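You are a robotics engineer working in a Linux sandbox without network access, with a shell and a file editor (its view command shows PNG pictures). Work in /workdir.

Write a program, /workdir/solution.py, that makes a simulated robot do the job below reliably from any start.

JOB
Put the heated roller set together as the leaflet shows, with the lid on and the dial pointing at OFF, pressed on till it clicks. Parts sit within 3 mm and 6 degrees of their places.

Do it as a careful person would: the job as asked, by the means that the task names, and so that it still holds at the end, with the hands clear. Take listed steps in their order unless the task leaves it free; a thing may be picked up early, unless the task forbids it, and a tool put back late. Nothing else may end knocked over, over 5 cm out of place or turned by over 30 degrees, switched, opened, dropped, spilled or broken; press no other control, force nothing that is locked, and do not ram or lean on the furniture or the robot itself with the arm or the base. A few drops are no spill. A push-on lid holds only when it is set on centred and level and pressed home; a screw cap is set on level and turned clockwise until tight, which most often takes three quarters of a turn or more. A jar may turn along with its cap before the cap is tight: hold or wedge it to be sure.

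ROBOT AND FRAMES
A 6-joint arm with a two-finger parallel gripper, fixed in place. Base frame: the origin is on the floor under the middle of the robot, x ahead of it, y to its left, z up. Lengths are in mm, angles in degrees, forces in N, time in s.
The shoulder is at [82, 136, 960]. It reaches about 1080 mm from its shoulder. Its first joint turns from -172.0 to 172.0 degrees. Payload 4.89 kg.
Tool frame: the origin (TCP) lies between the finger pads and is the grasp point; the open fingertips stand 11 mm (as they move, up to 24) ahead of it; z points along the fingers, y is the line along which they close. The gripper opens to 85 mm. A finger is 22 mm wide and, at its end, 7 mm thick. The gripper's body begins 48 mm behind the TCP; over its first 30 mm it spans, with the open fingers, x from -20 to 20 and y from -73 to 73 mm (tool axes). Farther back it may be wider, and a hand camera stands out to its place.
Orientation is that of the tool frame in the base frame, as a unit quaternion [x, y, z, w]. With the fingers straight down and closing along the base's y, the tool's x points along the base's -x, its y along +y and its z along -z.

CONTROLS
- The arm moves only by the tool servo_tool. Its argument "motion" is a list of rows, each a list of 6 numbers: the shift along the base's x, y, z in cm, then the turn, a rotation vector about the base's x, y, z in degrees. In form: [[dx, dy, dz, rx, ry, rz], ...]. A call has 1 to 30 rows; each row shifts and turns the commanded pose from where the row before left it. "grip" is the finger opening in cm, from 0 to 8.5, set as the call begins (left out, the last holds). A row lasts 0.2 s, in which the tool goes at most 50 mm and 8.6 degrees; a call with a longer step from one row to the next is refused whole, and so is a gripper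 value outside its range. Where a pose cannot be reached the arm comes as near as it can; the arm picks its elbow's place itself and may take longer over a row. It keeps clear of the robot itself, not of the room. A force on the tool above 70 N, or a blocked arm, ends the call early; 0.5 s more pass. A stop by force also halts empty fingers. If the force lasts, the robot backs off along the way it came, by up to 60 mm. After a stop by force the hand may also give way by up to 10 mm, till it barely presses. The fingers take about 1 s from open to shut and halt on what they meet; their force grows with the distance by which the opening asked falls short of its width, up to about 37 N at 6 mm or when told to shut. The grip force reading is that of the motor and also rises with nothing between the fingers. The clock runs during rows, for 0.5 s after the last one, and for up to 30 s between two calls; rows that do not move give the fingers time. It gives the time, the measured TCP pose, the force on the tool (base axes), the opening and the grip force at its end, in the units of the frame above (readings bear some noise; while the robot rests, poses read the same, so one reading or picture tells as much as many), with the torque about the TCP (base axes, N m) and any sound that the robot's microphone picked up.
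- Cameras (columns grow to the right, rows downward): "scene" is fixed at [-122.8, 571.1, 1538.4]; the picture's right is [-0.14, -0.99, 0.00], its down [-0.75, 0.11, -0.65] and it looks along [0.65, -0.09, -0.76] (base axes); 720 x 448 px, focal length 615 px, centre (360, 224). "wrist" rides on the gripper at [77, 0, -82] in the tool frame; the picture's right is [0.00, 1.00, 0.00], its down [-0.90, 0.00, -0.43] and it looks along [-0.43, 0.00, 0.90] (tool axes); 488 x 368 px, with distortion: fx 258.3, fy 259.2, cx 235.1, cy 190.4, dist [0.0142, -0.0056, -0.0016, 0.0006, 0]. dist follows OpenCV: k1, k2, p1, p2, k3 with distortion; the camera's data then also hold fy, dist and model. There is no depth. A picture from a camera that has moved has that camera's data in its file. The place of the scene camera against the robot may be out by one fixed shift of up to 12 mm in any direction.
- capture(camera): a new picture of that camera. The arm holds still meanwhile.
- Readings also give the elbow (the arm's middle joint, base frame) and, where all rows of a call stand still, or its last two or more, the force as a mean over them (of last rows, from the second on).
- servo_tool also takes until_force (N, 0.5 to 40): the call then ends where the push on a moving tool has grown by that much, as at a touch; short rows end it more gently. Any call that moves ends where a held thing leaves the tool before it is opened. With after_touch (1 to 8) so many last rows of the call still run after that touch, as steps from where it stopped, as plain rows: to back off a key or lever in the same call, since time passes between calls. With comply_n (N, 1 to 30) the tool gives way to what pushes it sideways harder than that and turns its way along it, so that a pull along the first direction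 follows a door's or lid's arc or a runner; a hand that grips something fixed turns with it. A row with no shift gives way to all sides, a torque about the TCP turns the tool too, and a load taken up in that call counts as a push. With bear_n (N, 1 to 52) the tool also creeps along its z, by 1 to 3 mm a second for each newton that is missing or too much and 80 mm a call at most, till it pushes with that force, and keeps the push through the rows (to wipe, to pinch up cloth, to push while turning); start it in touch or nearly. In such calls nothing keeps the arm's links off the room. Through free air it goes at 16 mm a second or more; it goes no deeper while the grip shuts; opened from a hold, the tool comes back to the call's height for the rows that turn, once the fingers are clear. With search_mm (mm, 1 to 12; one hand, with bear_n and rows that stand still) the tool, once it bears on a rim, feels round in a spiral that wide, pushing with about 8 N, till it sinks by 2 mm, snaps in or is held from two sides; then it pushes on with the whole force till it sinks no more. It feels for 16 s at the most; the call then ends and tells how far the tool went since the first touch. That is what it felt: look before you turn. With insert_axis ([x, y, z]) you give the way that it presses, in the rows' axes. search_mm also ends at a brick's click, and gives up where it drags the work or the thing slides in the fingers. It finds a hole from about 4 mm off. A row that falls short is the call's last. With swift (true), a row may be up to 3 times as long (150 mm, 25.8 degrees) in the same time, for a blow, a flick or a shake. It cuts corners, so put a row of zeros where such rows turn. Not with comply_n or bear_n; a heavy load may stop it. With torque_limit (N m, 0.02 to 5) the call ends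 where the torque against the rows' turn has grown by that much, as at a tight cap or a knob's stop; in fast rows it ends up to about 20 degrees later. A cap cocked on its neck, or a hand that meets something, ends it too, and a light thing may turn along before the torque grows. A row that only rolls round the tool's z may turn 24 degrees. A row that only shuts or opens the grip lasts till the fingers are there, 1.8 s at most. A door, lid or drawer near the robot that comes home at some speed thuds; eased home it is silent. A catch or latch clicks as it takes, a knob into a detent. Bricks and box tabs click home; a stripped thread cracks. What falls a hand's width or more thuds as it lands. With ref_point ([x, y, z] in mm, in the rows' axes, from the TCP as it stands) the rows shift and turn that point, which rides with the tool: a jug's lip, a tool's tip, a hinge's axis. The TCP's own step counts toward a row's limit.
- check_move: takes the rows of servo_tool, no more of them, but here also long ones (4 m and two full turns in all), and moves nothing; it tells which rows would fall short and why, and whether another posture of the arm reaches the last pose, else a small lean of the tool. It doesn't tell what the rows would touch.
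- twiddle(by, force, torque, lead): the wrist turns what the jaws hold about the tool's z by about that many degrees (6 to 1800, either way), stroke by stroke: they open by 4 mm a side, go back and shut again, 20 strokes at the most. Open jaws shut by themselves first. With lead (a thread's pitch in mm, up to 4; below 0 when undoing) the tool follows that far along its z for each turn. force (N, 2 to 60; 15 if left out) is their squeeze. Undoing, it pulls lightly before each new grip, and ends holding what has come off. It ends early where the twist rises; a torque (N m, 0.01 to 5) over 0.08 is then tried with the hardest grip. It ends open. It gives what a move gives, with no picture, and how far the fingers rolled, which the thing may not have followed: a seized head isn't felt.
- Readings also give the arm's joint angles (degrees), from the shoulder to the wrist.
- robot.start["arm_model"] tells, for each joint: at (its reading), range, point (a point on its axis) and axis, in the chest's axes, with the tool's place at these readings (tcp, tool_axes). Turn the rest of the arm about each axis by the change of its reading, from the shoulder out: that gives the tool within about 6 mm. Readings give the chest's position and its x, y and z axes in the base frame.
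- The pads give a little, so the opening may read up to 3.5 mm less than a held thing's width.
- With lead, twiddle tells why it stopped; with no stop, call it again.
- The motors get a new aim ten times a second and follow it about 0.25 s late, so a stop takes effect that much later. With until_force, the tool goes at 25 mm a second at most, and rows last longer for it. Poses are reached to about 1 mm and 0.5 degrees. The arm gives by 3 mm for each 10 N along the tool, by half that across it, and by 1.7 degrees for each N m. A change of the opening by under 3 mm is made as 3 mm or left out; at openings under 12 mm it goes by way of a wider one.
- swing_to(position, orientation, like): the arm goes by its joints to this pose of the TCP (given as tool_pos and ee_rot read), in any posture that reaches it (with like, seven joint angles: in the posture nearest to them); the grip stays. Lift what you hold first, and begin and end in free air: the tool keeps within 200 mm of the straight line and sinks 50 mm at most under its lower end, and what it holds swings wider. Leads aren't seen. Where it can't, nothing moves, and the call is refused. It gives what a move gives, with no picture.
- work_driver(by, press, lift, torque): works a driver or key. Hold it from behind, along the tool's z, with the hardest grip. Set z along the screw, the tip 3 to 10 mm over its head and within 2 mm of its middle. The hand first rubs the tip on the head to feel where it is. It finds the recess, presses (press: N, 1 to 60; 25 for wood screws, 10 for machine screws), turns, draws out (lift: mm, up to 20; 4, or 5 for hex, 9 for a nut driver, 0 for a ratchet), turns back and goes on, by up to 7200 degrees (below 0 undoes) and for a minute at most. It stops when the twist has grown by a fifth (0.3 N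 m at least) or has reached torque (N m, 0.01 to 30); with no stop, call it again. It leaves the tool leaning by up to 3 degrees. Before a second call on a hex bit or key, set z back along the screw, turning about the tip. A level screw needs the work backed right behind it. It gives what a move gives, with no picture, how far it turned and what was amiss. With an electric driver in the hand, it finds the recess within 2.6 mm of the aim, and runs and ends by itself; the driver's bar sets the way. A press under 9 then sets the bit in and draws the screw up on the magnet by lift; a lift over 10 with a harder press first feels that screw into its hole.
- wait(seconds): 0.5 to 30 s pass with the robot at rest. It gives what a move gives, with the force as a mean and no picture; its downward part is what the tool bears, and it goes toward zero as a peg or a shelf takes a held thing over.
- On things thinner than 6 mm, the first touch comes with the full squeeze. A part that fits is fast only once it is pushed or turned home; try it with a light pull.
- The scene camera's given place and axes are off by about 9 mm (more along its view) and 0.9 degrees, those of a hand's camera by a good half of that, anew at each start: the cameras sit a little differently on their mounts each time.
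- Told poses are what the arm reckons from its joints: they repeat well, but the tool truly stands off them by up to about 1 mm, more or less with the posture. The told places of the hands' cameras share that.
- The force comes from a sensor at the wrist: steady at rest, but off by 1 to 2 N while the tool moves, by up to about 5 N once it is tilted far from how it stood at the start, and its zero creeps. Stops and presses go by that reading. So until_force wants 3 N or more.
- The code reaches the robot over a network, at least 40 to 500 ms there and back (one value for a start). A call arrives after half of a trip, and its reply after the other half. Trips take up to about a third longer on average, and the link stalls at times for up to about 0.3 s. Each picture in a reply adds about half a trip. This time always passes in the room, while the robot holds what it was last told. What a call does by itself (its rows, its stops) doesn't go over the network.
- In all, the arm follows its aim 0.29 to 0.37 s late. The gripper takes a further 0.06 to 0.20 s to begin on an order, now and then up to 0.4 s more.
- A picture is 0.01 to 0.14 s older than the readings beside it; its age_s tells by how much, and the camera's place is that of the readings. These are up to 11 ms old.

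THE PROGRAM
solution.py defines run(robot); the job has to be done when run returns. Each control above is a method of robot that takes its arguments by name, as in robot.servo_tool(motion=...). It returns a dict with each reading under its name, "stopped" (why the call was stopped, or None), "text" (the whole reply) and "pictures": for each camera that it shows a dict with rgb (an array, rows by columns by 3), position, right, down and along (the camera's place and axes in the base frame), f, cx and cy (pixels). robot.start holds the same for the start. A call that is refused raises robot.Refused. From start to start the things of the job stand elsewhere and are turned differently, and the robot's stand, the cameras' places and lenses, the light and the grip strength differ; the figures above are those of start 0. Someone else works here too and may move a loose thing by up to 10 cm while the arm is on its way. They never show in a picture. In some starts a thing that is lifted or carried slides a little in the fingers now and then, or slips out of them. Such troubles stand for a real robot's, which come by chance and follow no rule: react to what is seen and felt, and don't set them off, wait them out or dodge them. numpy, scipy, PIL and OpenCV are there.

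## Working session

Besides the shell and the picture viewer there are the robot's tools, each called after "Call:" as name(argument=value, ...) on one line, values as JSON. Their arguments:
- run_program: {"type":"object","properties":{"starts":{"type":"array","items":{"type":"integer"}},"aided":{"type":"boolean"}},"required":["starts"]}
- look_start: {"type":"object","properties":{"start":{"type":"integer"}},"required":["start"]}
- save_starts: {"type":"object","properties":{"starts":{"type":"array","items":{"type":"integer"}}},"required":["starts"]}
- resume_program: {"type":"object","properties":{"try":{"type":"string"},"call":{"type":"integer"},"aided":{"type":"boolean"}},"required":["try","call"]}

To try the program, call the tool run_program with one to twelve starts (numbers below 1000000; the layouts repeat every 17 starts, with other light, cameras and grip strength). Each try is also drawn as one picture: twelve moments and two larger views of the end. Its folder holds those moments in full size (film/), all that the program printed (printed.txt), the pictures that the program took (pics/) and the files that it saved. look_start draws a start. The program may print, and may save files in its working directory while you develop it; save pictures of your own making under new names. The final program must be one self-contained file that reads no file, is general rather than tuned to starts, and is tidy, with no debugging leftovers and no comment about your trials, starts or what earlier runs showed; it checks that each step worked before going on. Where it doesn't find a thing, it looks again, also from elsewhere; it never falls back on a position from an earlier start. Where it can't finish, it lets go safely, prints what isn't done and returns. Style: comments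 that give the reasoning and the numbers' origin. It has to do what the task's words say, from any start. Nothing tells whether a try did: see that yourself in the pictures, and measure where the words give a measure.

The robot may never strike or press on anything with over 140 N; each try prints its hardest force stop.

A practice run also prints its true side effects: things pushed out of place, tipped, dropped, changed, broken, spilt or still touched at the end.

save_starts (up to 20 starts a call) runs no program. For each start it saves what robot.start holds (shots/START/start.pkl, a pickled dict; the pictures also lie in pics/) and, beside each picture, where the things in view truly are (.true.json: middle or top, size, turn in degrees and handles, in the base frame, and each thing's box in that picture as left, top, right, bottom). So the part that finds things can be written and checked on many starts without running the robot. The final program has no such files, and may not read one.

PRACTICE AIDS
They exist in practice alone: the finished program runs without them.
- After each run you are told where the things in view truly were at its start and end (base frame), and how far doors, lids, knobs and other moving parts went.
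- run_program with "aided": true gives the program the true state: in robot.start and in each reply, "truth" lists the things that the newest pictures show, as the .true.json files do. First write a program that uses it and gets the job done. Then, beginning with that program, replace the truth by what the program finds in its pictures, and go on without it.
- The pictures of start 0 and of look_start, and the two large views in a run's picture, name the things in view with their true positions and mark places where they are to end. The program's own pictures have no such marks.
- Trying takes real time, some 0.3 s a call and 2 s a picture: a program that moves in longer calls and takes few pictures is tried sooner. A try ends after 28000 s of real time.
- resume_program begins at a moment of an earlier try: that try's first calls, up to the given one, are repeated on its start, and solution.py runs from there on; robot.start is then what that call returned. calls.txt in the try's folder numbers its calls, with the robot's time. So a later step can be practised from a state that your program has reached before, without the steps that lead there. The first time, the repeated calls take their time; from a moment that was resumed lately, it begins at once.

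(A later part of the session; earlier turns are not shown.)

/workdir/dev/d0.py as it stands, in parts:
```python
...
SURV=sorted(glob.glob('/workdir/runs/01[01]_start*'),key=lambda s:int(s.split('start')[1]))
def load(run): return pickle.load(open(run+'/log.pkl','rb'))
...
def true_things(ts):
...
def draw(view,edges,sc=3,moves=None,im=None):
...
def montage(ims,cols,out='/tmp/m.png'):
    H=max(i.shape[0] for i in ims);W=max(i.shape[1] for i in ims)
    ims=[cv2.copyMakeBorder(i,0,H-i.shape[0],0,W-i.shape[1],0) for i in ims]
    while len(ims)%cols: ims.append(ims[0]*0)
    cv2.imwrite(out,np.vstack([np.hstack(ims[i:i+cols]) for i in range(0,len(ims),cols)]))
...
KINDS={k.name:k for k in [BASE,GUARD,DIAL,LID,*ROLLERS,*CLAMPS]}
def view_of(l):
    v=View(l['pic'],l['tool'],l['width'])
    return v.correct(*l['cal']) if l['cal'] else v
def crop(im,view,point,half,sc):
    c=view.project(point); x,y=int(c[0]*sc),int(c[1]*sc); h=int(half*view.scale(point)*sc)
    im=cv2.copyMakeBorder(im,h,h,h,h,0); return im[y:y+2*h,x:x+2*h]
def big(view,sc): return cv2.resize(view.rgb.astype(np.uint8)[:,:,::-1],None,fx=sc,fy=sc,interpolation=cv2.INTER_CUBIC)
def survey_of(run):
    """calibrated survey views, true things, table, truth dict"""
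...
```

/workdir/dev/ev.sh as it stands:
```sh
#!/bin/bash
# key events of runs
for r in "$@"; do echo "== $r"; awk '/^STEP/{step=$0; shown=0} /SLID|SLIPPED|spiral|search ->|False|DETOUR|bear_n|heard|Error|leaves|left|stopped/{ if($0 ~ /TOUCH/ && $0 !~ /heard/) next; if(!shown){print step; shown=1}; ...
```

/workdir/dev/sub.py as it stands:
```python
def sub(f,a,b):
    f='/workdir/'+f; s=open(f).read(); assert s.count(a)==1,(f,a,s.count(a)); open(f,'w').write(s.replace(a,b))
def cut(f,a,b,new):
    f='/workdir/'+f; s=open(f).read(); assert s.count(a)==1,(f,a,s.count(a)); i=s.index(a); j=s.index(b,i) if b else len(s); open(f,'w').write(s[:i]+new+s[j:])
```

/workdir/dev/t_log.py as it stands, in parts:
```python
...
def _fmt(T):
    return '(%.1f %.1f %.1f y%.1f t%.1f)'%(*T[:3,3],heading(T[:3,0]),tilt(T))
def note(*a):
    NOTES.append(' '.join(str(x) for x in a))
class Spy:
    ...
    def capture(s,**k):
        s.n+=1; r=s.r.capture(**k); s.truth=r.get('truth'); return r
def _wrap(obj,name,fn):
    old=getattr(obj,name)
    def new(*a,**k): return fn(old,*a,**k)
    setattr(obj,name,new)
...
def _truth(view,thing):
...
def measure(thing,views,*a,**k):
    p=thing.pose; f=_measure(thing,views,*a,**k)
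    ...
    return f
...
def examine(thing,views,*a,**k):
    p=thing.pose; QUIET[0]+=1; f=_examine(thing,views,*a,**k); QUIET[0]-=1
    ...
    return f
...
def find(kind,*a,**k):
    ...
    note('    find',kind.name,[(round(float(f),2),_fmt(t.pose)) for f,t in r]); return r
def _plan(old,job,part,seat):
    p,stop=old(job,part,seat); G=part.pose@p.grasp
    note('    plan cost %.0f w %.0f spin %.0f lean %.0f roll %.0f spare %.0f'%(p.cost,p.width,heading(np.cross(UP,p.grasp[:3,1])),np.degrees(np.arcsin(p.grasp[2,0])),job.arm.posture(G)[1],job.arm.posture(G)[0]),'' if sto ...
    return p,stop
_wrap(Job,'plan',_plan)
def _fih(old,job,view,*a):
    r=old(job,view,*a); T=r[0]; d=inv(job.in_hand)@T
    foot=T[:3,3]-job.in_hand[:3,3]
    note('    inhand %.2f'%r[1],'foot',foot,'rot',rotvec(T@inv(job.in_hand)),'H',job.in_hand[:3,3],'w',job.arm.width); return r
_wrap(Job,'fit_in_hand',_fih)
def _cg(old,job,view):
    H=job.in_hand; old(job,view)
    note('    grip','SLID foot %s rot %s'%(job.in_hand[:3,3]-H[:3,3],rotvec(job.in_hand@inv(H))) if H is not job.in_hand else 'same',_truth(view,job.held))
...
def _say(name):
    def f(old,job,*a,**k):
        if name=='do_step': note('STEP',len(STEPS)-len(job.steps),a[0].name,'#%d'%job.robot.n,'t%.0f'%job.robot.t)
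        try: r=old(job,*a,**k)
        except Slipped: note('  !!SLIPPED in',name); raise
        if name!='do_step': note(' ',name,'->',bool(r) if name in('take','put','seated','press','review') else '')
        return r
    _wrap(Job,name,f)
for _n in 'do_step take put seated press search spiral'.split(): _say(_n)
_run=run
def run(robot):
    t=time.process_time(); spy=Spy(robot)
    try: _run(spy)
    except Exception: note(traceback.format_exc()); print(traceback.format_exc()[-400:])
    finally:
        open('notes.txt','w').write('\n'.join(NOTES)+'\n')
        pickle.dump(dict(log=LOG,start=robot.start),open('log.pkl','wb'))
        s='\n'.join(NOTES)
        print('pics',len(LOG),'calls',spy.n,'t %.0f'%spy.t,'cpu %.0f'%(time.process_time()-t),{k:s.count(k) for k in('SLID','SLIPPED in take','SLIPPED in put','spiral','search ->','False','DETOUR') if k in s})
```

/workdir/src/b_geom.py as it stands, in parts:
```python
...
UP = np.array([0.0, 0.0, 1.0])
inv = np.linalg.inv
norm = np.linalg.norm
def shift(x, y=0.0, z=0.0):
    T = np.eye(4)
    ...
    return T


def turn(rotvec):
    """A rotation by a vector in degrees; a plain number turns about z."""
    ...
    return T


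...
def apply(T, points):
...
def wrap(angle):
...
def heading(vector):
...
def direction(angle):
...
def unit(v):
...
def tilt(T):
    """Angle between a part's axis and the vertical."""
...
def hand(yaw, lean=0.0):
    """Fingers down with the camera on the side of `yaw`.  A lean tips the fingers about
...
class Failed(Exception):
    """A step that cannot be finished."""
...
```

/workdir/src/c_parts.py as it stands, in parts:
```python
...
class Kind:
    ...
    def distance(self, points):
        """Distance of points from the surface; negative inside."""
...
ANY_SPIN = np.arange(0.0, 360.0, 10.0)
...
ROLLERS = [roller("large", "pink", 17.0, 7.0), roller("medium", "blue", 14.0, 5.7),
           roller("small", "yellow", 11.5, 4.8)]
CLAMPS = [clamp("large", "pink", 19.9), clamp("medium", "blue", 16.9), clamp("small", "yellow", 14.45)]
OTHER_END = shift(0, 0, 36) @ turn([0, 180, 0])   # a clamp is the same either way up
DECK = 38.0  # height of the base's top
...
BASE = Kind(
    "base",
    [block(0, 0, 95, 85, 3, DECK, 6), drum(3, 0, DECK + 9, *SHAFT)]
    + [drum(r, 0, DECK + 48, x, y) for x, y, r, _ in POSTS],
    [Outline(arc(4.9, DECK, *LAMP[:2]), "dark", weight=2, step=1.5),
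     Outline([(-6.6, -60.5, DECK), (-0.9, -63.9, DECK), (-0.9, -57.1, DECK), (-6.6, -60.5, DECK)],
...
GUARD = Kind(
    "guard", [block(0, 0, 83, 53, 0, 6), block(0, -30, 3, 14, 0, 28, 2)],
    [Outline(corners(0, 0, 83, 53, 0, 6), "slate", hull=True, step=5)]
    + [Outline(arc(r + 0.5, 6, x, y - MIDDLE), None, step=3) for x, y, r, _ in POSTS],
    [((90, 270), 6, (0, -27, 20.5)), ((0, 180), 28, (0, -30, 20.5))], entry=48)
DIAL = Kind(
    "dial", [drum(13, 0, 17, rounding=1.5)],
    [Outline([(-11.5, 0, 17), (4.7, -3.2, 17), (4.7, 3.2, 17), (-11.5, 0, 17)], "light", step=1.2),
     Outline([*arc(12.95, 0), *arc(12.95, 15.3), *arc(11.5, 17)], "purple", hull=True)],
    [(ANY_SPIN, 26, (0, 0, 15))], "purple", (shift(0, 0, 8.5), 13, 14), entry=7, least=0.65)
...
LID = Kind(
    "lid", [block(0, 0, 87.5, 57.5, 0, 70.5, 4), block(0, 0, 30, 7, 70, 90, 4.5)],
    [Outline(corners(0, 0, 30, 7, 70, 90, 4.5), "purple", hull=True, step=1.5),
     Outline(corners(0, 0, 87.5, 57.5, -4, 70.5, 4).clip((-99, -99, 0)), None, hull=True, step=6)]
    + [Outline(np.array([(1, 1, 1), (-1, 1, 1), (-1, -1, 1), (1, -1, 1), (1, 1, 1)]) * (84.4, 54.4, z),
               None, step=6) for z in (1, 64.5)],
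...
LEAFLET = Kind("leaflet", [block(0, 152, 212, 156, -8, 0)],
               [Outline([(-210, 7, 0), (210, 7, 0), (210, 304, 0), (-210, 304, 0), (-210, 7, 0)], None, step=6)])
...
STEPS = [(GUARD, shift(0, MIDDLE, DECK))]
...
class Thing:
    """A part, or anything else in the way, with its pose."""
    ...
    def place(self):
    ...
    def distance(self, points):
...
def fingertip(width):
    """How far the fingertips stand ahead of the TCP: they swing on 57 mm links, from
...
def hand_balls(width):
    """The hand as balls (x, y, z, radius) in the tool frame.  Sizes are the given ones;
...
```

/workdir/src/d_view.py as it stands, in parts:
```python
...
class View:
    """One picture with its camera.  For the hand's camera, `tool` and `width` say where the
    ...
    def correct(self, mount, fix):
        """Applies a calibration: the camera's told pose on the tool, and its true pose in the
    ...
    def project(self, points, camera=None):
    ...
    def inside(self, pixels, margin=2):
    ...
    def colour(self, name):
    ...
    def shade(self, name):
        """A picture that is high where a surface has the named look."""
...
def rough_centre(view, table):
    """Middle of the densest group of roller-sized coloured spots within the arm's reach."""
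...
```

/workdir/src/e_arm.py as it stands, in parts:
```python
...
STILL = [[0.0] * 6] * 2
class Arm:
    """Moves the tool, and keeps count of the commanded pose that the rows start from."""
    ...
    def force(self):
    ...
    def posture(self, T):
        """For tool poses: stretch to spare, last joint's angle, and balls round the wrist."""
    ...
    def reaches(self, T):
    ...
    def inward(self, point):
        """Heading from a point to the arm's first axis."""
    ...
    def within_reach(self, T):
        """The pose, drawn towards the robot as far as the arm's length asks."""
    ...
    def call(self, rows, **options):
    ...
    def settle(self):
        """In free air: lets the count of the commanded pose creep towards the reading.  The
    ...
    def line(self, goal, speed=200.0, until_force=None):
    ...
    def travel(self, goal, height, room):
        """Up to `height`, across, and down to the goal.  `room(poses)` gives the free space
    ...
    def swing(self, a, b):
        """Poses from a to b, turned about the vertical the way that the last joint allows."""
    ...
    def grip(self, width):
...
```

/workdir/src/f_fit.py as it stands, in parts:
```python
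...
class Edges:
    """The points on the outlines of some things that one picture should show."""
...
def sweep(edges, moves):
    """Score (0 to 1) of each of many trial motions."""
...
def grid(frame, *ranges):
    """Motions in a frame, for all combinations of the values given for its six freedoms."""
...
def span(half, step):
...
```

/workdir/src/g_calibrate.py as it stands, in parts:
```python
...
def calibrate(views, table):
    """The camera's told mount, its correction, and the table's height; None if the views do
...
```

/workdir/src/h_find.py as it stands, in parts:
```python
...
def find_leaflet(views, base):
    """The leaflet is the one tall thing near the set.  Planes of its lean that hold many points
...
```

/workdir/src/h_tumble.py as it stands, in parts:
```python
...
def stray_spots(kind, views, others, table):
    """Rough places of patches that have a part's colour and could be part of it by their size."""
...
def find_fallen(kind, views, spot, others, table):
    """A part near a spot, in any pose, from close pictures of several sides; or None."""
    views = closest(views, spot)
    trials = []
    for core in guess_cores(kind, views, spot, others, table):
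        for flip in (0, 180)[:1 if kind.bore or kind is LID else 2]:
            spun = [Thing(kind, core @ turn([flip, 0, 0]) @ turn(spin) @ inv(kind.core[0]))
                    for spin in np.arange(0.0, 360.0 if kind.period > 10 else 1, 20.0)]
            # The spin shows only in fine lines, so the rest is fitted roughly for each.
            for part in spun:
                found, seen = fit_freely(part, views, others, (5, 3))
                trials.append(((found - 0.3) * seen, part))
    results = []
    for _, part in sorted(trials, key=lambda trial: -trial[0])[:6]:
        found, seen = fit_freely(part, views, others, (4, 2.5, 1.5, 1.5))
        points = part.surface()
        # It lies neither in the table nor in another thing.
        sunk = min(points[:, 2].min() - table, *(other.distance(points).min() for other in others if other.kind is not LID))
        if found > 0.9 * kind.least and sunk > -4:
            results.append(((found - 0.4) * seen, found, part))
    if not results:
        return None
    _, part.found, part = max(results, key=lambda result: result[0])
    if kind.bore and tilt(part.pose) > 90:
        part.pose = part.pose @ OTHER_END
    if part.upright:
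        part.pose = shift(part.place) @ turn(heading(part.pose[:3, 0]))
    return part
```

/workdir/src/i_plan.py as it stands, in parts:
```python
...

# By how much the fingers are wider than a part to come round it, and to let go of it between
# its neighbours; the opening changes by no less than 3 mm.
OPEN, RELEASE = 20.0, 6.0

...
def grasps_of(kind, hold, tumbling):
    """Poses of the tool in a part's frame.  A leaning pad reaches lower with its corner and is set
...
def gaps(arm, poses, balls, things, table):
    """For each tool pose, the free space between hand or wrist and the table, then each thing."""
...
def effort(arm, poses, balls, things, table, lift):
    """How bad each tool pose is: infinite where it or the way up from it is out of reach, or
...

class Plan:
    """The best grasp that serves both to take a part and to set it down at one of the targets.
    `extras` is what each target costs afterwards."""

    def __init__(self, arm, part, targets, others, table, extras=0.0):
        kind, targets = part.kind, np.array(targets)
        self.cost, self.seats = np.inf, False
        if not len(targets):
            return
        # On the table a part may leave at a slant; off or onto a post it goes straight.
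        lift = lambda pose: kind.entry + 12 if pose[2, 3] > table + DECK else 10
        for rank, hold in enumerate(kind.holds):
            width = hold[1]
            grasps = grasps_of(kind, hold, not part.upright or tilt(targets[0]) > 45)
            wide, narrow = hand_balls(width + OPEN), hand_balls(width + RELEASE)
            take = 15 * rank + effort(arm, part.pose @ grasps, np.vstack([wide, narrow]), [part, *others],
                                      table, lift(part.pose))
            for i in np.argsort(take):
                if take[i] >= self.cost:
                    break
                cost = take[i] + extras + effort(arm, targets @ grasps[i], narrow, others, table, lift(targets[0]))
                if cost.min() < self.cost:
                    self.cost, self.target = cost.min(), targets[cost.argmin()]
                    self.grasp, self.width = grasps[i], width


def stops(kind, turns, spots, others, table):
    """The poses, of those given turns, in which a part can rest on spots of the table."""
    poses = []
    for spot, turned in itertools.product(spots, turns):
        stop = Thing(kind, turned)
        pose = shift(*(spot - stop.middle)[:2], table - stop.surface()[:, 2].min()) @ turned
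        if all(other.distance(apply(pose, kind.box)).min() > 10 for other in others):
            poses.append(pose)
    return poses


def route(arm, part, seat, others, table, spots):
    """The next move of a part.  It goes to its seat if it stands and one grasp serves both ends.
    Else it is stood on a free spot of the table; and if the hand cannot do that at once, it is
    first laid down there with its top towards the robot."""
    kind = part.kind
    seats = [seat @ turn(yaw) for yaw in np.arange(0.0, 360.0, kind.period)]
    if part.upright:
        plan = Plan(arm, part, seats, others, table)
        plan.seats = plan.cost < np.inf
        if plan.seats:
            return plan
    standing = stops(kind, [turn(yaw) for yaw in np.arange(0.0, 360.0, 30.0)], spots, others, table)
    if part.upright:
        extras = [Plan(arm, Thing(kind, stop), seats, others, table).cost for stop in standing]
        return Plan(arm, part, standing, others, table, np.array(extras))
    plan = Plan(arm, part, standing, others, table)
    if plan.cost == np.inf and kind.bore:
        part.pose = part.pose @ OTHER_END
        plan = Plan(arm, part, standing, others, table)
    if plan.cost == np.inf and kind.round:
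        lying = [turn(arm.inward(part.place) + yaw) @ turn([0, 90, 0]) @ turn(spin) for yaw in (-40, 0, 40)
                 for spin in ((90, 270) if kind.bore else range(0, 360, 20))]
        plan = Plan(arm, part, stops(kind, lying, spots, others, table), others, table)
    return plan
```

```bash
cd /workdir; git init -q 2>/dev/null; cp src/j_job.py /tmp/j_job_old.py; rm src/j_job.py
cat > src/j_scene.py <<'E'
# ---------------------------------------------------------------- keeping track of the set

TABLE = 740.0   # a table's usual height, as a first guess; the calibration measures it
SAFE = 115.0    # over the table: 15 mm over the fitted rollers
HIGH = 300.0    # height of the TCP for wide views; the leaflet ends at 265
TOUCH = 6.0     # a force that is well over the sensor's 2 N of error in motion
# Where to look, as (outward, leftward, turn of the hand) from the base: the parts lie within
# about 350 mm of it, and one wide view covers about 500 by 350 mm.
SURVEY = [(-150, -230, -20), (-170, 0, 0), (-150, 230, 20), (90, 230, 0), (90, 0, 0), (90, -230, 0)]


class Scene:
    """What is known of the set, and the moves and pictures that keep this up to date."""

    def __init__(self, robot):
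        self.robot, self.arm = robot, Arm(robot)
        self.table, self.calibration = TABLE, None
        self.camera = inv(self.arm.pose) @ View(robot.start["pictures"]["wrist"]).told
        self.base, self.leaflet = None, None
        self.steps = list(STEPS)                 # those still to do
        self.loose, self.fitted = [], []
        self.lost = []                           # parts that have gone from their known places
        self.held, self.in_hand = None, None     # the part in the fingers, its pose in the tool

    def things(self, *but):
        return [thing for thing in (self.base, self.leaflet, *self.loose, *self.fitted)
                if thing and thing not in but]

    def missing(self, kind):
        return sum(step[0] is kind for step in self.steps) - sum(part.kind is kind for part in self.loose)

    def on_table(self, point):
        return np.array([*point[:2], self.table])

    def on_base(self, part):
        return part.place[2] > self.table + DECK - 5

    # ------------------------------------------------------------ moving

    def balls(self):
        """The hand and its load in the tool frame."""
        balls = hand_balls(self.arm.width)
        if self.held:
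            box = apply(self.in_hand, self.held.kind.box)
            balls = np.vstack([balls, np.column_stack([box, np.zeros(len(box))])])
        return balls

    def room(self, poses):
        tall = [self.leaflet] if self.leaflet else []
        return gaps(self.arm, poses, self.balls(), tall, self.table).min(-1)

    def safe_height(self, poses):
        """The TCP's height at which hand and load, turned as in these poses, pass over all but
        the leaflet."""
        tops = [apply(thing.pose, thing.kind.box)[:, 2].max() + 15 for thing in self.things(self.leaflet)]
        balls = self.balls()
        return max([self.table + SAFE, *tops]) - (poses[:, 2, :3] @ balls[:, :3].T - balls[:, 3]).min()

    def go_over(self, pose):
        """Goes to a pose, or stops over it at the safe height."""
        goal = self.arm.within_reach(shift(0, 0, max(self.safe_height(pose[None]) - pose[2, 3], 0)) @ pose)
        height = max(self.safe_height(self.arm.swing(self.arm.goal, goal)), goal[2, 3], self.arm.goal[2, 3])
        self.arm.travel(goal, height, self.room)

    def feel(self, pose):
        """Goes straight to a pose, slowly; False if it touches something on the way."""
        return self.arm.line(pose, 20, TOUCH)

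    def withdraw(self):
        """Straight up out of the parts; 65 mm take a part off its post."""
        self.arm.line(self.arm.within_reach(shift(0, 0, 65) @ self.arm.goal), 80)

    # ------------------------------------------------------------ taking pictures

    def snap(self):
        picture = self.robot.capture(camera="wrist")["pictures"]["wrist"]
        view = View(picture, self.arm.pose, self.arm.width)
        return view.correct(*self.calibration) if self.calibration else view

    def look_at(self, point, height, skew=0.0, slant=0):
        """A picture of a point with the TCP so high over the table, and the camera on the side
        that lies `skew` from the robot's.  The hand leans by `slant`, and more where it must for
        reach.  The point is put 14 degrees off the fingers' direction, in the middle of what
        they leave free of the picture."""
        point = np.array([*point[:2], max(point[2], self.table + 20)])
        for level, turned, lean in itertools.product((height, HIGH), (1, 0.8, 0.5, 0), range(-slant, -41, -10)):
            pose = hand(self.arm.inward(point) + turned * skew, lean)
            sight, eye = apply(pose @ turn([0, -14, 0]), UP), apply(pose, self.camera[:3, 3])
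            pose[:3, 3] = point - eye + sight * (self.table + level + eye[2] - point[2]) / sight[2]
            if self.arm.reaches(pose) and self.room(pose[None])[0] > 15:
                break
        self.go_over(pose)
        return self.snap()

    def look_from_front(self, point, skew=0.0):
        """The clamps' gaps show only from the front of the base."""
        front = heading(-self.base.pose[:3, 1])
        return self.look_at(point, SAFE + 15, wrap(front + skew - self.arm.inward(point)), 10)

    def scan(self, centre, offsets, height=HIGH):
        """Pictures of points round a centre, but for those at the robot's own body."""
        outward = -direction(self.arm.inward(centre))
        for out, left, skew in offsets:
            point = centre + out * outward + left * np.cross(UP, outward)
            if norm((point - self.arm.root)[:2]) > 350:
                yield self.look_at(point, height, skew)

    # ------------------------------------------------------------ finding things

    def survey(self):
        """Calibrates the camera, and finds base, leaflet and parts."""
        centre = rough_centre(View(self.robot.start["pictures"]["scene"]), self.table)
        if centre is None:
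            centre = rough_centre(View(self.robot.capture(camera="scene")["pictures"]["scene"]), self.table)
        if centre is None:
            raise Failed("the set is not in sight")
        self.arm.grip(85)
        views = [self.look_at(centre, HIGH)]
        sightings = find(BASE, views, self.on_table(centre), 600, [])
        middle = sightings[0][1].place if sightings else centre
        for wider in (1.0, 0.6, 1.6):
            views += self.scan(middle, np.array(SURVEY) * (wider, wider, 1 / wider))
            result = calibrate(views, self.table)
            if result:
                *self.calibration, self.table = result
                views = [view.correct(*self.calibration) for view in views]
                if self.spot_base(views, middle) and norm((self.base.place - middle)[:2]) < 100:
                    break
                middle = self.base.place if self.base else middle
        if not self.base:
            raise Failed("the base is not found" if self.calibration else "the rollers are not found")
        self.leaflet = find_leaflet(views, self.base)
        if not self.leaflet:
            views += self.scan(self.base.place, [(160, left, 0) for left in (-300, -100, 100, 300)])
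            self.leaflet = find_leaflet(views, self.base)
        self.take_stock(views, self.base.place, 560)
        self.check_base(self.look_at(self.base.place, 190))

    def spot_base(self, views, near):
        sightings = find(BASE, views, self.on_table(near), 600, [])
        if sightings:
            pose = sightings[0][1].pose
            for part in self.fitted:
                part.pose = pose @ inv(self.base.pose) @ part.pose
            self.base = sightings[0][1]
        return bool(sightings)

    def check_base(self, view, *new):
        """Measures the base, with what is on it, in a close picture; looks for it if it is gone."""
        others, riders = [*self.loose, *([self.held] if self.held else [])], [*self.fitted, *new]
        before = [(thing, thing.pose) for thing in (self.base, *riders)]
        found = measure(self.base, [view], others, 3, leeway=(1.5, 1.5, 0.5, 0, 0, 0.5), riders=riders)
        if found is not None and found < 0.35:
            for thing, pose in before:
                thing.pose = pose
            views = []
            for view in self.scan(self.base.place, [(0, 0, -50), (0, 0, 50), (-100, 0, 0), (0, 0, -110), (0, 0, 110)], 260):
                views.append(view)
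                if len(views) > 1 and self.spot_base(views, self.base.place):
                    return
            raise Failed("the base is gone")

    def take_stock(self, views, centre, half):
        """Finds in the pictures the standing parts whose place is not known.  The lid comes before
        the dial, which its handle resembles; the clamps' sizes compete for each ring."""
        for kinds in (ROLLERS, [GUARD], [LID], [DIAL], CLAMPS):
            sightings = [sighting for kind in kinds if self.missing(kind)
                         for sighting in find(kind, views, self.on_table(centre), half, self.things())]
            for _, part in sorted(sightings, key=lambda sighting: -sighting[0]):
                if self.missing(part.kind) and all(norm(part.place - other.place) > 25 for other in self.loose):
                    self.loose.append(part)

    def review(self, view, part):
        """Measures a part and its neighbours in a close picture.  Those that are not where they
        were are struck from the list, and sought in that picture.  True if all are there."""
        others, gone = self.things(part), []
        if not part.upright:
            found = (measure(part, [view], others, 2) or 0) / 0.7
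        elif self.on_base(part):   # its turn has just been measured from a better side
            found = (measure(part, [view], others, 2, leeway=(2, 2, 0, 0, 0, 0)) or 0) / 0.7
        else:
            found = examine(part, [view], others, 5) or 0
        if found < part.kind.least:
            gone.append(part)
        for other in self.loose:
            if other is not part and norm(other.place - part.place) < 200 and view.inside(view.project(other.place), 30):
                found = measure(Thing(other.kind, other.pose), [view], self.things(other), 2)
                if found is not None and found < 0.6 * other.kind.least:
                    gone.append(other)
        self.loose = [other for other in self.loose if other not in gone]
        self.lost += gone
        self.take_stock([view], part.place, 250)
        return not gone

    def search(self, kind, near):
        """Looks for a part round the place where it was last known, then over the whole set.
        Where it is not seen standing, stray patches of its colour are looked at closely."""
        self.arm.grip(85)
        wanted, tried = self.missing(kind), []
        ring = [(0, 0, 0)] + [(*130 * direction(angle)[:2], 0) for angle in (180, 90, 0, 270)]
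        for centre, offsets, height in ((near, ring, 200), (self.base.place, np.array(SURVEY) * 1.3, HIGH)):
            views = []
            for view in self.scan(centre, offsets, height):
                views.append(view)
                self.take_stock(views, centre, 300 if height < HIGH else 650)
                spots = stray_spots(kind, [view], self.things(), self.table) if kind.core else ()
                for spot in sorted(spots, key=lambda spot: norm(spot - near)):
                    fresh = len(tried) < 8 and all(norm(spot - other) > 30 for other in tried)
                    if fresh and self.missing(kind) == wanted and norm(spot - self.base.place) < 600:
                        tried.append(spot)
                        self.look_closely(kind, spot)
                if self.missing(kind) < wanted:
                    return

    def look_closely(self, kind, spot):
        """Looks at a spot from three sides, for a part in any pose."""
        views = [self.look_at(spot, SAFE + 35, skew, 15) for skew in (-80, 0, 80)]
        self.take_stock(views, spot, 150)
        part = find_fallen(kind, views, spot, self.things(), self.table) if self.missing(kind) else None
        if part:
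            self.loose.append(part)

    def locate(self, kind, near):
        """The known parts of a kind, nearest first, once those that have gone are accounted for."""
        while self.lost:
            part = self.lost.pop(0)
            if self.missing(part.kind):
                self.search(part.kind, part.middle)
        if not any(part.kind is kind for part in self.loose):
            self.search(kind, near)
        parts = sorted((part for part in self.loose if part.kind is kind), key=lambda part: norm(part.place - near))
        if not parts:
            raise Failed(f"the {kind.name} is not found")
        return parts

    def misfit(self, part, seat, view):
        """How far a picture shows a part off its seat, as a share of the 3 mm and 6 degrees that
        are allowed; infinite if it is not there."""
        kind = part.kind
        part.pose = shift(*part.place[:2], (self.base.pose @ seat)[2, 3]) @ turn(heading(part.pose[:3, 0]))
        self.check_base(view, *([] if part in self.fitted else [part]))
        found = measure(part, [view], self.things(part), 2, (0,) if kind in ROLLERS else span(24, 4)) or 0
        off = inv(self.base.pose @ seat) @ part.pose
        yaw = 0 if kind in ROLLERS else wrap(heading(off[:3, 0]) * 360 / kind.period) * kind.period / 360
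        return max(norm(off[:2, 3]) / 3, abs(yaw) / 6) if found > 0.7 * kind.least else np.inf

    def seated(self, part, seat, share):
        """Whether a part sits within that share of what is allowed.  A picture errs by about a
        quarter of it, so one that says no is checked by a second from another side."""
        middle = apply(self.base.pose @ seat, part.kind.middle)
        if part.kind.bore:
            view = self.look_from_front(middle)
        else:
            self.go_over(self.arm.goal)
            view = self.snap()
        return self.misfit(part, seat, view) < share or self.misfit(part, seat, self.look_from_front(middle, 20)) < share
E
cat > src/k_job.py <<'E'
# ---------------------------------------------------------------- the job

class Job(Scene):
    def __init__(self, robot):
        super().__init__(robot)
        self.vacated = []     # places on the table where parts stood
        self.origin = None    # the pose that the held part was taken from
        self.bias = None      # the error of fitting the held part's outline

    # ------------------------------------------------------------ taking

    def free_spots(self, part):
        """A few roomy places near a part that are known to lie on the table: where parts stand
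        or stood, and midway between two of these."""
        known = [*self.vacated, *(self.on_table(thing.middle) for thing in self.loose)]
        spots = np.array([(a + b) / 2 for a, b in itertools.combinations_with_replacement(known, 2)
                          if norm(a - b) < 300])
        room = np.min([other.distance(spots + 20 * UP) for other in self.things(part)], 0)
        chosen = []
        for spot in spots[np.argsort(norm(spots - part.place, axis=1) / 10 - np.minimum(room, 90))]:
            if len(chosen) < 5 and all(norm(spot - other) > 50 for other in chosen):
                chosen.append(spot)
        return chosen

    def plan(self, part, seat):
        """The part's next move towards its seat; with no seat, out of the way."""
        others, spots = self.things(part), self.free_spots(part)
        if seat is None:
            spots = [spot for spot in spots if norm(spot - part.place) > 70]
        return route(self.arm, part, seat if seat is None else self.base.pose @ seat, others, self.table, spots)

    def take(self, part, seat, plan):
        """Looks at a part from close by and takes it.  Gives the final plan, or None."""
        self.arm.grip(85)
        if part.upright and tilt(part.pose @ plan.grasp) > 145:
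            # Seen with the hand turned as for the grasp, the camera's remaining errors cancel best.
            self.go_over(part.pose @ plan.grasp)
            view = self.snap()
        else:
            view = self.look_at(part.middle, SAFE + 15)
        if not self.review(view, part):
            return None
        plan = self.plan(part, seat)
        if not plan:
            return None
        grasp = part.pose @ plan.grasp
        self.arm.grip(plan.opening)
        self.go_over(grasp)
        if self.feel(self.arm.within_reach(shift(0, 0, 50) @ grasp)) and self.feel(grasp):
            self.arm.grip(0)
            if abs(self.arm.width - plan.width) < 2 and self.hold(part, plan):
                self.withdraw()
                return plan
            self.arm.grip(plan.opening)
        self.withdraw()
        return None

    def hold(self, part, plan):
        """Notes how the part sits in the fingers; False if the picture does not show it there.
        While it stands, its height and tilt are known, so what the fit in the hand makes of
        them is that fit's own error."""
        view = self.snap()
        # The closing pads have drawn the part into their middle.
        part.pose = shift(-apply(inv(view.tool) @ part.pose, plan.point)[1] * view.tool[:3, 1]) @ part.pose
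        if part.upright:
            yaws = (0,) if part.kind in ROLLERS else span(9, 3)
            found = measure(part, [view], self.things(part), 2, yaws, (1, 1, 0, 0, 0, 3))
            if found is not None and found < 0.6 * part.kind.least:
                return False
        self.loose.remove(part)
        self.vacated += [] if self.on_base(part) else [self.on_table(part.middle)]
        self.held, self.in_hand, self.arm.load = part, inv(view.tool) @ part.pose, plan.width
        self.origin = part.pose
        self.bias = inv(self.fit_in_hand(view, self.in_hand)[0]) @ self.in_hand if part.upright else np.eye(4)
        return True

    def fit_in_hand(self, view, start, search=False):
        """The held part's pose in the tool.  It may slide and tip between the pads, and a round
        one may roll between them."""
        part = Thing(self.held.kind, view.tool @ start)
        frame = view.tool @ shift(0, 0, fingertip(self.arm.load) - 11)
        frame[:3, 2] = part.pose[:3, 2]
        frame[:3, 0] = unit(np.cross(frame[:3, 1], frame[:3, 2]))
        frame[:3, 1] = np.cross(frame[:3, 2], frame[:3, 0])
        rolls = bool(part.kind.bore) or part.kind is DIAL
        if search:
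            moves = grid(frame, span(4, 0.8), 0, span(5, 0.8), 0, span(9, 1.5), span(8 * rolls, 4))
            part.pose = moves[sweep([Edges(view, [part])], moves).argmax()] @ part.pose
        for _ in range(2):
            move, found = settle([Edges(view, [part])], frame, (1, 0.3, 1, 0.1, 2, 0.1 + 4 * rolls))
            part.pose = move @ part.pose
        return inv(view.tool) @ part.pose, found

    def check_grip(self, view):
        """Takes note of a slide in the fingers, if it is more than the fit's own scatter."""
        start = self.in_hand @ inv(self.bias)
        near, far = self.fit_in_hand(view, start), self.fit_in_hand(view, start, True)
        pose, found = far if far[1] > near[1] + 0.06 else near
        pose = pose @ self.bias
        box = self.held.kind.box
        if found > 0.7 * self.held.kind.least and norm(apply(pose, box) - apply(self.in_hand, box), axis=1).max() > 1.8:
            self.in_hand = pose
        self.held.pose = view.tool @ self.in_hand

    # ------------------------------------------------------------ setting down

    def put(self, pose):
        """Sets the held part down in a pose; on the base, that follows the base as it is measured.
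        True if the part went all the way."""
        kind = self.held.kind
        on_base, relative = self.on_base(Thing(kind, pose)), inv(self.base.pose) @ pose
        target = lambda: self.base.pose @ relative if on_base else pose
        tool = lambda above=0.0: shift(0, 0, above) @ target() @ inv(self.in_hand)
        short = lambda: (self.arm.pose @ self.in_hand)[2, 3] - target()[2, 3]
        # A part that stands on a rim is short by its whole entry; the grip is known to about 3 mm,
        # that of a fallen part to about 10.
        entry, slack = (kind.entry, min(5, kind.entry / 2)) if on_base else (8, 12)
        for _ in range(3):
            self.go_over(tool())
            for _ in range(4):
                view = self.snap()
                self.check_grip(view)
                if on_base:
                    self.check_base(view)
                hover = self.arm.within_reach(tool(entry + 12))
                error = apply(hover @ self.in_hand, kind.box) - apply(self.arm.goal @ self.in_hand, kind.box)
                sideways, down = norm(error[:, :2], axis=1).max(), -error[:, 2].mean()
                if sideways > 10:
                    self.go_over(hover)
                if not self.feel(hover) or (sideways < 3 and down < 25):
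                    break
            self.feel(tool(-max(slack, 5)))
            if slack < short() < entry + 4:
                self.spiral()
            if short() < slack:
                return True
            self.arm.line(self.arm.within_reach(shift(0, 0, entry + 12 - min(short(), entry)) @ self.arm.goal), 40)
        return False

    def spiral(self):
        """Lets a part that stands on a rim feel for its hole."""
        self.arm.call(STILL, bear_n=8, search_mm=4, insert_axis=[0, 0, -1])
        self.arm.goal = self.arm.pose

    def let_go(self, pose):
        """Releases the held part, which should then rest in that pose, and leaves upwards."""
        part, self.held = self.held, None
        part.pose = pose
        self.arm.grip(self.arm.load + RELEASE)
        self.withdraw()
        self.arm.grip(85)
        return part

    def set_aside(self, pose):
        """Puts the held part down as a loose one."""
        if not self.put(pose):
            raise Failed(f"the {self.held.kind.name} cannot be set down")
        self.loose.append(self.let_go(pose))

    def move(self, part, seat, plan):
        """Carries a part to its seat, or to a stop on the way.  True if it may be in its seat now."""
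        try:
            plan = self.take(part, seat, plan)
            if plan and plan.seats:
                self.arm.heard = []
                if self.put(plan.target):
                    self.let_go(self.arm.pose @ self.in_hand)
                    return True
                # It may sit askew in the fingers; a new grip sets that right.
                self.set_aside(self.origin)
            elif plan:
                self.set_aside(plan.target)
        except Slipped:
            self.dropped()
            self.arm.grip(85)
            if seat is not None and norm((self.base.pose @ seat - part.pose)[:2, 3]) < 6:
                self.lost.remove(part)
                return True
        return False

    def dropped(self):
        self.held.pose = self.arm.pose @ self.in_hand
        self.lost.append(self.held)
        self.held = None
        self.withdraw()

    def press(self, dial):
        """Presses the dial on with the shut fingertips till it snaps.  False if its top is not
        felt at the height that it has on the shaft."""
        top = dial.pose @ shift(0, 0, DIAL.height)
        poses = np.array([top @ hand(spin, lean) @ shift(-11 * np.sign(-lean), 0, -fingertip(12))
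                          for lean in (0, -10, 10, -20, 20, -30, 30) for spin in ANY_SPIN])
        cost = effort(self.arm, poses, hand_balls(0), self.things(dial), self.table, 20)
        pose = poses[(cost + np.arange(len(poses)) // len(ANY_SPIN) * 5).argmin()]
        self.arm.grip(0)
        self.go_over(pose)
        self.feel(shift(0, 0, 20) @ pose)
        felt = not self.feel(shift(0, 0, -10) @ pose) and self.arm.pose[2, 3] < pose[2, 3] + 4
        # The arm yields 1 mm to 2 N; a push fit takes 45 N at most.
        for _ in range(9 * felt):
            if self.snapped() or self.arm.force[2] > 52:
                break
            self.arm.line(shift(0, 0, -4) @ self.arm.goal, 15)
        self.withdraw()
        self.arm.grip(85)
        return felt

    def snapped(self):
        return any("snap" in sound or "click" in sound for sound in self.arm.heard)

    # ------------------------------------------------------------ the steps

    def attempt(self, kind, seat, near, share):
        """One move towards a step's end.  Gives the part, and whether it is fitted."""
        parts = self.locate(kind, near)
        for part in parts:
            plan = self.plan(part, seat)
            if plan:
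                break
        else:
            self.make_room(parts[0])
            return parts[0], False
        if not self.move(part, seat, plan):
            return part, False
        # A dial that has snapped on stays: a pull on it would lift the whole base.
        done = (kind is DIAL and self.snapped()) or (
            self.seated(part, seat, share) and (kind is not DIAL or self.press(part)))
        (self.fitted if done else self.loose).append(part)
        return part, done

    def make_room(self, part):
        """Moves the nearest small part that may keep the hand from this one."""
        for other in sorted(self.loose, key=lambda other: norm(other.middle - part.middle))[1:]:
            plan = other.kind.round and norm(other.middle - part.middle) < 150 and self.plan(other, None)
            if plan:
                return self.move(other, None, plan)
        raise Failed(f"the hand cannot get at the {part.kind.name}")

    def make_safe(self):
        """After a setback: empties the hand, by putting its load back, and raises it."""
        try:
            self.withdraw()
            if self.held:
                self.set_aside(self.origin)
        except Slipped:
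            self.dropped()

    def do_step(self, kind, seat):
        near, setbacks = apply(self.base.pose, seat[:3, 3]), 0
        for count in range(12):
            try:
                # The first fits have to be well within what is allowed, later ones within it.
                part, done = self.attempt(kind, seat, near, 0.7 if count < 3 else 1.0)
                if done:
                    return
                near = part.place
            except (Failed, self.robot.Refused):
                self.make_safe()
                setbacks += 1
                if setbacks == 3:
                    raise
        raise Failed(f"the {kind.name} could not be fitted")

    def inspect(self):
        """Before the lid goes on: clamps that have been turned since they were fitted are to do again."""
        for part, step in zip(list(self.fitted), STEPS):
            if part.kind.bore and not self.seated(part, step[1], 1.0):
                self.fitted.remove(part)
                self.loose.append(part)
                self.steps.insert(0, step)
                self.do_step(*step)
                self.steps.pop(0)

    def run(self):
        self.survey()
        while self.steps:
            if self.steps[0][0] is LID:
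                self.inspect()
            self.do_step(*self.steps[0])
            if self.steps[0][0] is DIAL and not self.snapped() and not (self.press(self.fitted[-1]) and self.snapped()):
                print("Not confirmed: the dial was pressed hard twice, but no click was heard.")
            self.steps.pop(0)
        self.withdraw()


def run(robot):
    job = Job(robot)
    try:
        job.run()
        print("The roller set is put together.")
    except (Failed, robot.Refused) as reason:
        if job.held:
            job.arm.load = None
            job.feel(shift(0, 0, job.table - job.arm.goal[2, 3]) @ job.arm.goal)
            job.arm.grip(job.arm.width + RELEASE)
            job.withdraw()
        print(f"Not done: {reason}.  Still to fit:", ", ".join(kind.name for kind, _ in job.steps))
E
python - <<'E'
exec(open('/workdir/dev/sub.py').read())
sub('src/h_tumble.py','''            results.append(((found - 0.4) * seen, found, part))''','''            results.append(((found - 0.4) * seen, part))''')
sub('src/h_tumble.py','''    _, part.found, part = max(results, key=lambda result: result[0])''','''    part = max(results, key=lambda result: result[0])[1]''')
cut('src/i_plan.py','class Plan:','def stops','''class Plan:
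    """The best grasp that serves both to take a part and to set it down at one of the targets;
    false if there is none.  `extras` is what each target costs afterwards."""

    def __init__(self, arm, part, targets, others, table, extras=0.0):
        kind, targets = part.kind, np.array(targets)
        self.cost, self.seats = np.inf, False
        # On the table a part may leave at a slant; off or onto a post it goes straight.
        lift = lambda pose: kind.entry + 12 if pose[2, 3] > table + DECK else 10
        for (rank, hold), margin in itertools.product(enumerate(kind.holds), OPEN):
            handicap, width = 15 * rank + OPEN[0] - margin, hold[1]
            if handicap >= self.cost or not len(targets):
                continue
            grasps = grasps_of(kind, hold, not part.upright or tilt(targets[0]) > 45)
            wide, narrow = hand_balls(width + margin), hand_balls(width + RELEASE)
            take = handicap + effort(arm, part.pose @ grasps, np.vstack([wide, narrow]), [part, *others],
                                     table, lift(part.pose))
            for i in np.argsort(take):
                if take[i] >= self.cost:
                    break
                cost = take[i] + extras + effort(arm, targets @ grasps[i], narrow, others, table, lift(targets[0]))
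                if cost.min() < self.cost:
                    self.cost, self.target, self.grasp = cost.min(), targets[cost.argmin()], grasps[i]
                    self.width, self.point, self.opening = width, hold[2], min(width + margin, 85)

    def __bool__(self):
        return bool(self.cost < np.inf)


''')
sub('src/i_plan.py','''# By how much the fingers are wider than a part to come round it, and to let go of it between
# its neighbours; the opening changes by no less than 3 mm.
OPEN, RELEASE = 20.0, 6.0''','''# By how much the fingers are wider than a part to come round it (with room, and without), and to
# let go of it between its neighbours; the opening changes by no less than 3 mm.
OPEN, RELEASE = (20.0, 8.0), 6.0''')
cut('src/i_plan.py','def route',None,'''def route(arm, part, seat, others, table, spots):
    """The next move of a part.  It goes to its seat if it stands and one grasp serves both ends.
    Else it is stood on a free spot of the table; and if the hand cannot do that at once, it is
    first laid down there with its top towards the robot."""
    kind = part.kind
    standing = stops(kind, [turn(yaw) for yaw in np.arange(0.0, 360.0, 30.0)], spots, others, table)
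    if part.upright and seat is not None:
        seats = [seat @ turn(yaw) for yaw in np.arange(0.0, 360.0, kind.period)]
        plan = Plan(arm, part, seats, others, table)
        plan.seats = bool(plan)
        if plan or not Plan(arm, part, standing, others, table):
            return plan
        extras = [Plan(arm, Thing(kind, stop), seats, others, table).cost for stop in standing]
        return Plan(arm, part, standing, others, table, np.array(extras))
    plan = Plan(arm, part, standing, others, table)
    if not plan and kind.bore and not part.upright:
        part.pose = part.pose @ OTHER_END
        plan = Plan(arm, part, standing, others, table)
    if not plan and kind.round and not part.upright:
        lying = [turn(arm.inward(part.place) + yaw) @ turn([0, 90, 0]) @ turn(spin) for yaw in (-40, 0, 40)
                 for spin in ((90, 270) if kind.bore else range(0, 360, 20))]
        plan = Plan(arm, part, stops(kind, lying, spots, others, table), others, table)
    return plan
''')
cut('dev/t_log.py','def _plan(old','def _fih','''def _plan(old,job,part,seat):
    t=time.process_time(); p=old(job,part,seat)
    if not p: note('    plan NONE for',part.kind.name,_fmt(part.pose)); return p
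    G=part.pose@p.grasp; E=p.target@p.grasp
    note('    plan cost %.0f w %.0f/%.0f spin %.0f lean %.0f>%.0f roll %.0f spare %.0f'%(p.cost,p.width,p.opening,heading(np.cross(UP,p.grasp[:3,1])),180-tilt(G),180-tilt(E),job.arm.posture(G)[1],job.arm.posture(G)[0]),'' if p.seats else 'DETOUR '+_fmt(part.pose)+_fmt(p.target),'cpu %.1f'%(time.process_time()-t))
    return p
_wrap(Job,'plan',_plan)
_ff=find_fallen
def find_fallen(kind,views,spot,*a):
    t=time.process_time(); r=_ff(kind,views,spot,*a)
    note('    FALLEN',kind.name,spot,r and _fmt(r.pose),r and _truth(views[0],r),'cpu %.1f'%(time.process_time()-t)); return r
''')
sub('dev/t_log.py',"""        except Slipped: note('  !!SLIPPED in',name); raise
""","""        except Slipped: note('  !!SLIPPED in',name); raise
        except (Failed,job.robot.Refused) as e: note('  !!FAILED in',name,e); raise
""")
sub('dev/t_log.py',"""bool(r) if name in('take','put','seated','press','review') else '')""","""bool(r) if name in('take','put','seated','press','review','hold') else round(r,2) if name=='misfit' else '')""")
sub('dev/t_log.py',"""for _n in 'do_step take put seated press search spiral'.split(): _say(_n)""","""for _n in 'do_step take put seated press search spiral misfit make_room make_safe go_over'.split(): _say(_n)""")
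sub('dev/t_log.py',"""        if name!='do_step': note""","""        if name not in('do_step','go_over'): note""")
sub('dev/t_log.py',"""'False','DETOUR')""","""'False','DETOUR','FAILED','FALLEN','NONE')""")
sub('dev/ev.sh',"DETOUR|","DETOUR|FAILED|FALLEN|NONE|make_|")
E
cat > dev/t_plan.py <<'E'
exec(open('/workdir/dev/d0.py').read())
class R: pass
def truth(n):
    ts={}
    for f in glob.glob(f'/workdir/shots/{n}/pics/*.true.json'):
        for t in json.load(open(f))['things']: ts[t['name'],tuple(t['centre'])]=t
    return ts
def job_of(n,leaf=None):
    r=R(); r.start=pickle.load(open(f'/workdir/shots/{n}/start.pkl','rb')); J=Job(r)
    th=true_things(truth(n).values()); J.base=[t for t in th if t.kind is BASE][0]; J.loose=[t for t in th if t is not J.base]; J.leaflet=leaf
    return J
if __name__=='__main__':
  import os
  if not os.path.exists('/tmp/leaf.pkl'):
    leaf={}
    for run in SURV+['runs/015_start12']:
        n=int(run.split('start')[1]); vs,th,z,_=survey_of(run); l=find_leaflet(vs,[t for t in th if t.kind is BASE][0]); leaf[n]=l and l.pose
    pickle.dump(leaf,open('/tmp/leaf.pkl','wb'))
  leaf=pickle.load(open('/tmp/leaf.pkl','rb'))
  for n in range(17):
    J=job_of(n,Thing(LEAFLET,leaf[n]) if leaf.get(n) is not None else None)
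    s='%2d(%d%s)'%(n,len(J.loose),'L' if J.leaflet else ''); t0=time.time()
    for kind,seat in STEPS:
        c=[t for t in J.loose if t.kind is kind]
        if not c: s+=' --'; J.fitted.append(Thing(kind,J.base.pose@seat)); continue
        part=c[0]
        P=J.plan(part,seat)
        if P: s+=' %s%.0f/%.0f%s'%(kind.name[-1],P.cost,180-tilt(P.grasp),'' if P.seats else 'D')
        else: s+=' '+kind.name+' NONE'
        J.loose.remove(part); J.vacated.append(part.place); J.fitted.append(Thing(kind,J.base.pose@seat))
    print(s,'%.1fs'%(time.time()-t0),flush=True)
E
timeout 560 python dev/t_plan.py
```

```text
 0(13L) d6/0 r5/0 r5/0 r5/0 p17/10 p11/10 p12/10 r5/0 r5/0 p8/0 p8/0 l11/0 d6/0 2.6s
 1(13L) d29/30 r5/0 r5/0 r5/0 p43/20 p11/10 p11/10 r5/0 r5/0 p8/0 p7/0 l11/0 d7/0 2.4s
 2(13L) d5/0 r5/0 r5/0 r5/0 p17/10 p11/10 p12/10 r5/0 r5/0 p8/0 p9/0 l10/0 d7/0 2.3s
 3(13L) d6/0 r5/0 r5/0 r5/0 p17/10 p11/10 p12/10 r5/0 r5/0 p7/0 p8/0 l10/0 d6/0 2.3s
 4(13L) d8/10 r5/0 r5/0 r5/0 p17/10 p11/10 p11/10 r5/0 r5/0 p8/0 p9/0 l10/0 d6/0 2.4s
 5(13L) d5/0 r5/0 r5/0 r5/0 p16/10 p11/10 p12/10 r5/0 r5/0 p8/0 p7/0 l11/0 d7/0 2.5s
 6(13L) d9/20 r5/0 r5/0 r5/0 p19/10 p13/10 p12/10 r5/0 r5/0 p10/0 p10/0 l11/0 d7/0 2.3s
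 7(13L) d30/30 r5/0 r5/0 r5/0 p16/10 p12/10 p12/10 r5/0 r5/0 p7/0 p9/0 l10/0 d6/0 2.1s
 8(13L) d9/20 r5/0 r5/0 r5/0 p18/0 p34/30 p11/10 r5/0 r5/0 p8/0 p8/0 l11/0 d7/0 2.3s
 9(13L) d10/10 r5/0 r5/0 r5/0 p17/10 p13/10 p11/10 r5/0 r5/0 p9/0 p7/0 l11/0 d14/30 2.3s
10(13L) d5/0 r5/0 r5/0 r5/0 p16/10 p12/10 p11/10 r5/0 r5/0 p7/0 p7/0 l9/0 d7/0 2.0s
11(13L) d7/0 r5/0 r5/0 r5/0 p17/10 p48/30 p12/10 r5/0 r5/0 p8/0 p29/20 l11/0 d8/0 2.3s
12(13L) d5/0 r5/0 r5/0 r5/0 p18/0 p11/10 p12/10 r5/0 r5/0 p7/0 p8/0 l10/0 d7/0 2.2s
13(13L) d7/0 r5/0 r5/0 r5/0 p18/10 p33/50 p13/10 r5/0 r5/0 p9/0 p8/0 l11/0 d6/0 2.4s
14(13) d6/0 r5/0 r5/0 r5/0 p17/10 p12/10 p12/10 r5/0 r5/0 p9/0 p7/0 l10/0 d8/0 2.3s
15(13) d5/0 r5/0 r5/0 r5/0 p16/10 p11/10 p11/10 r5/0 r5/0 p8/0 p8/0 l11/0 d6/0 2.3s
16(13L) d24/20 r5/0 r8/10 r5/0 p17/10 p29/40 p12/10 r8/10 r5/0 p15/20 p8/0 l11/0 d8/0 2.9s
```

```bash
cd /workdir; cat > dev/t_fall.py <<'E'
exec(open('/workdir/dev/d0.py').read())
L=load('runs/013_start3')['log']
K=KINDS
things=[Thing(K.get(n,LEAFLET),p) for n,p in L[16]['things'] if n in K]
print([t.kind.name for t in things])
V={i:view_of(L[i]) for i in range(13,22)}
table=L[16]['table']
for kind in (K['medium roller'],K['large clamp'],K['small clamp']):
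    for i in V: print(kind.name,i,[s.round(0) for s in stray_spots(kind,[V[i]],things,table)])
ims=[]
for kind,spot,idx in ((K['medium roller'],(407,-412,756),(13,14,16)),(K['large clamp'],(445,-470,757),(14,16,17,21))):
    t=time.time(); vs=[V[i] for i in idx]
    p=find_fallen(kind,vs,np.array(spot,float),things,table)
    print(kind.name,p and (p.middle,tilt(p.pose)),time.time()-t)
    if p:
        for v in vs: ims.append(cv2.resize(crop(draw(v,[Edges(v,[p],things)],4),v,p.middle,50,4),(380,380)))
        things.append(p)
montage(ims,4)
E
python dev/t_fall.py
```

```text
['base', 'large roller', 'large roller', 'small roller', 'small roller', 'lid', 'dial', 'large clamp', 'medium clamp', 'large clamp', 'small clamp', 'small clamp', 'guard']
medium roller 13 [array([ 410., -415.,  754.])]
medium roller 14 [array([ 409., -414.,  754.])]
medium roller 15 []
medium roller 16 [array([ 408., -415.,  754.])]
medium roller 17 []
medium roller 18 []
medium roller 19 []
medium roller 20 [array([ 409., -415.,  754.])]
medium roller 21 [array([ 407., -414.,  754.])]
large clamp 13 []
large clamp 14 []
large clamp 15 []
large clamp 16 []
large clamp 17 [array([ 433., -492.,  760.])]
large clamp 18 [array([ 438., -494.,  760.])]
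large clamp 19 []
large clamp 20 []
large clamp 21 [array([ 452., -469.,  760.])]
small clamp 13 []
small clamp 14 []
small clamp 15 []
small clamp 16 []
small clamp 17 []
small clamp 18 []
small clamp 19 []
small clamp 20 []
small clamp 21 []
medium roller (array([ 406.61, -411.89,  755.32]), 93.62911211735354) 1.0743541717529297
large clamp None 0.14055681228637695
```

View /tmp/m.png

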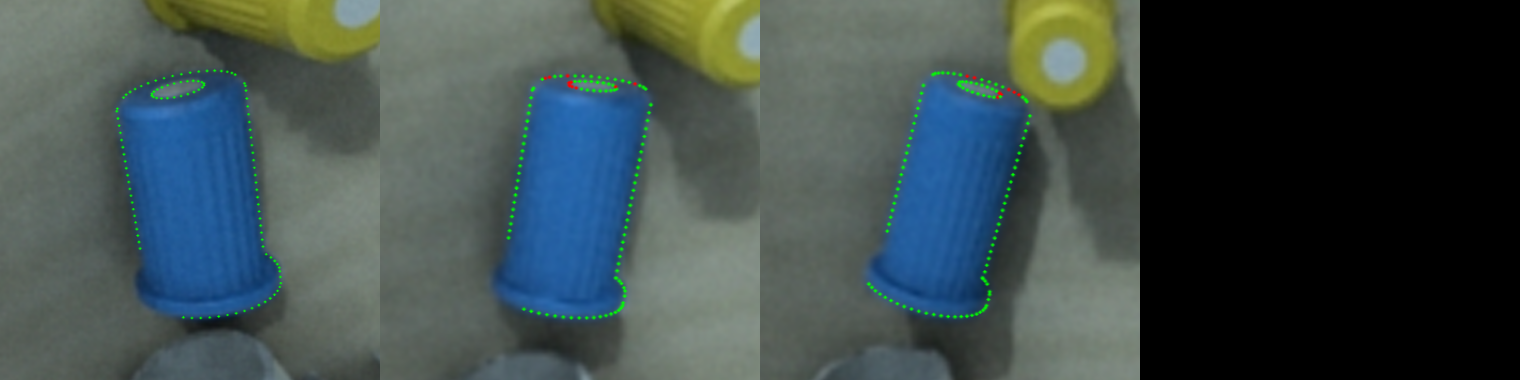

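```bash
cd /workdir; cat > /tmp/a.py <<'E'
exec(open('/workdir/dev/d0.py').read())
L=load('runs/013_start3')['log']
ims=[];ms=[]
for i in (13,14,16,17,21):
    v=view_of(L[i]); p=np.array([441.,-479,757])
    ims.append(cv2.resize(crop(big(v,4),v,p,55,4),(300,300)))
    s=v.shade('pink'); s=np.clip(s*400+60,0,255).astype(np.uint8)
    m=np.dstack([s,s,np.where(v.colour('pink'),255,s).astype(np.uint8)])
    ms.append(cv2.resize(crop(cv2.resize(m,None,fx=4,fy=4,interpolation=0),v,p,55,4),(300,300)))
montage(ims+ms,5)
E
python /tmp/a.py
```

```text
(no output)
```

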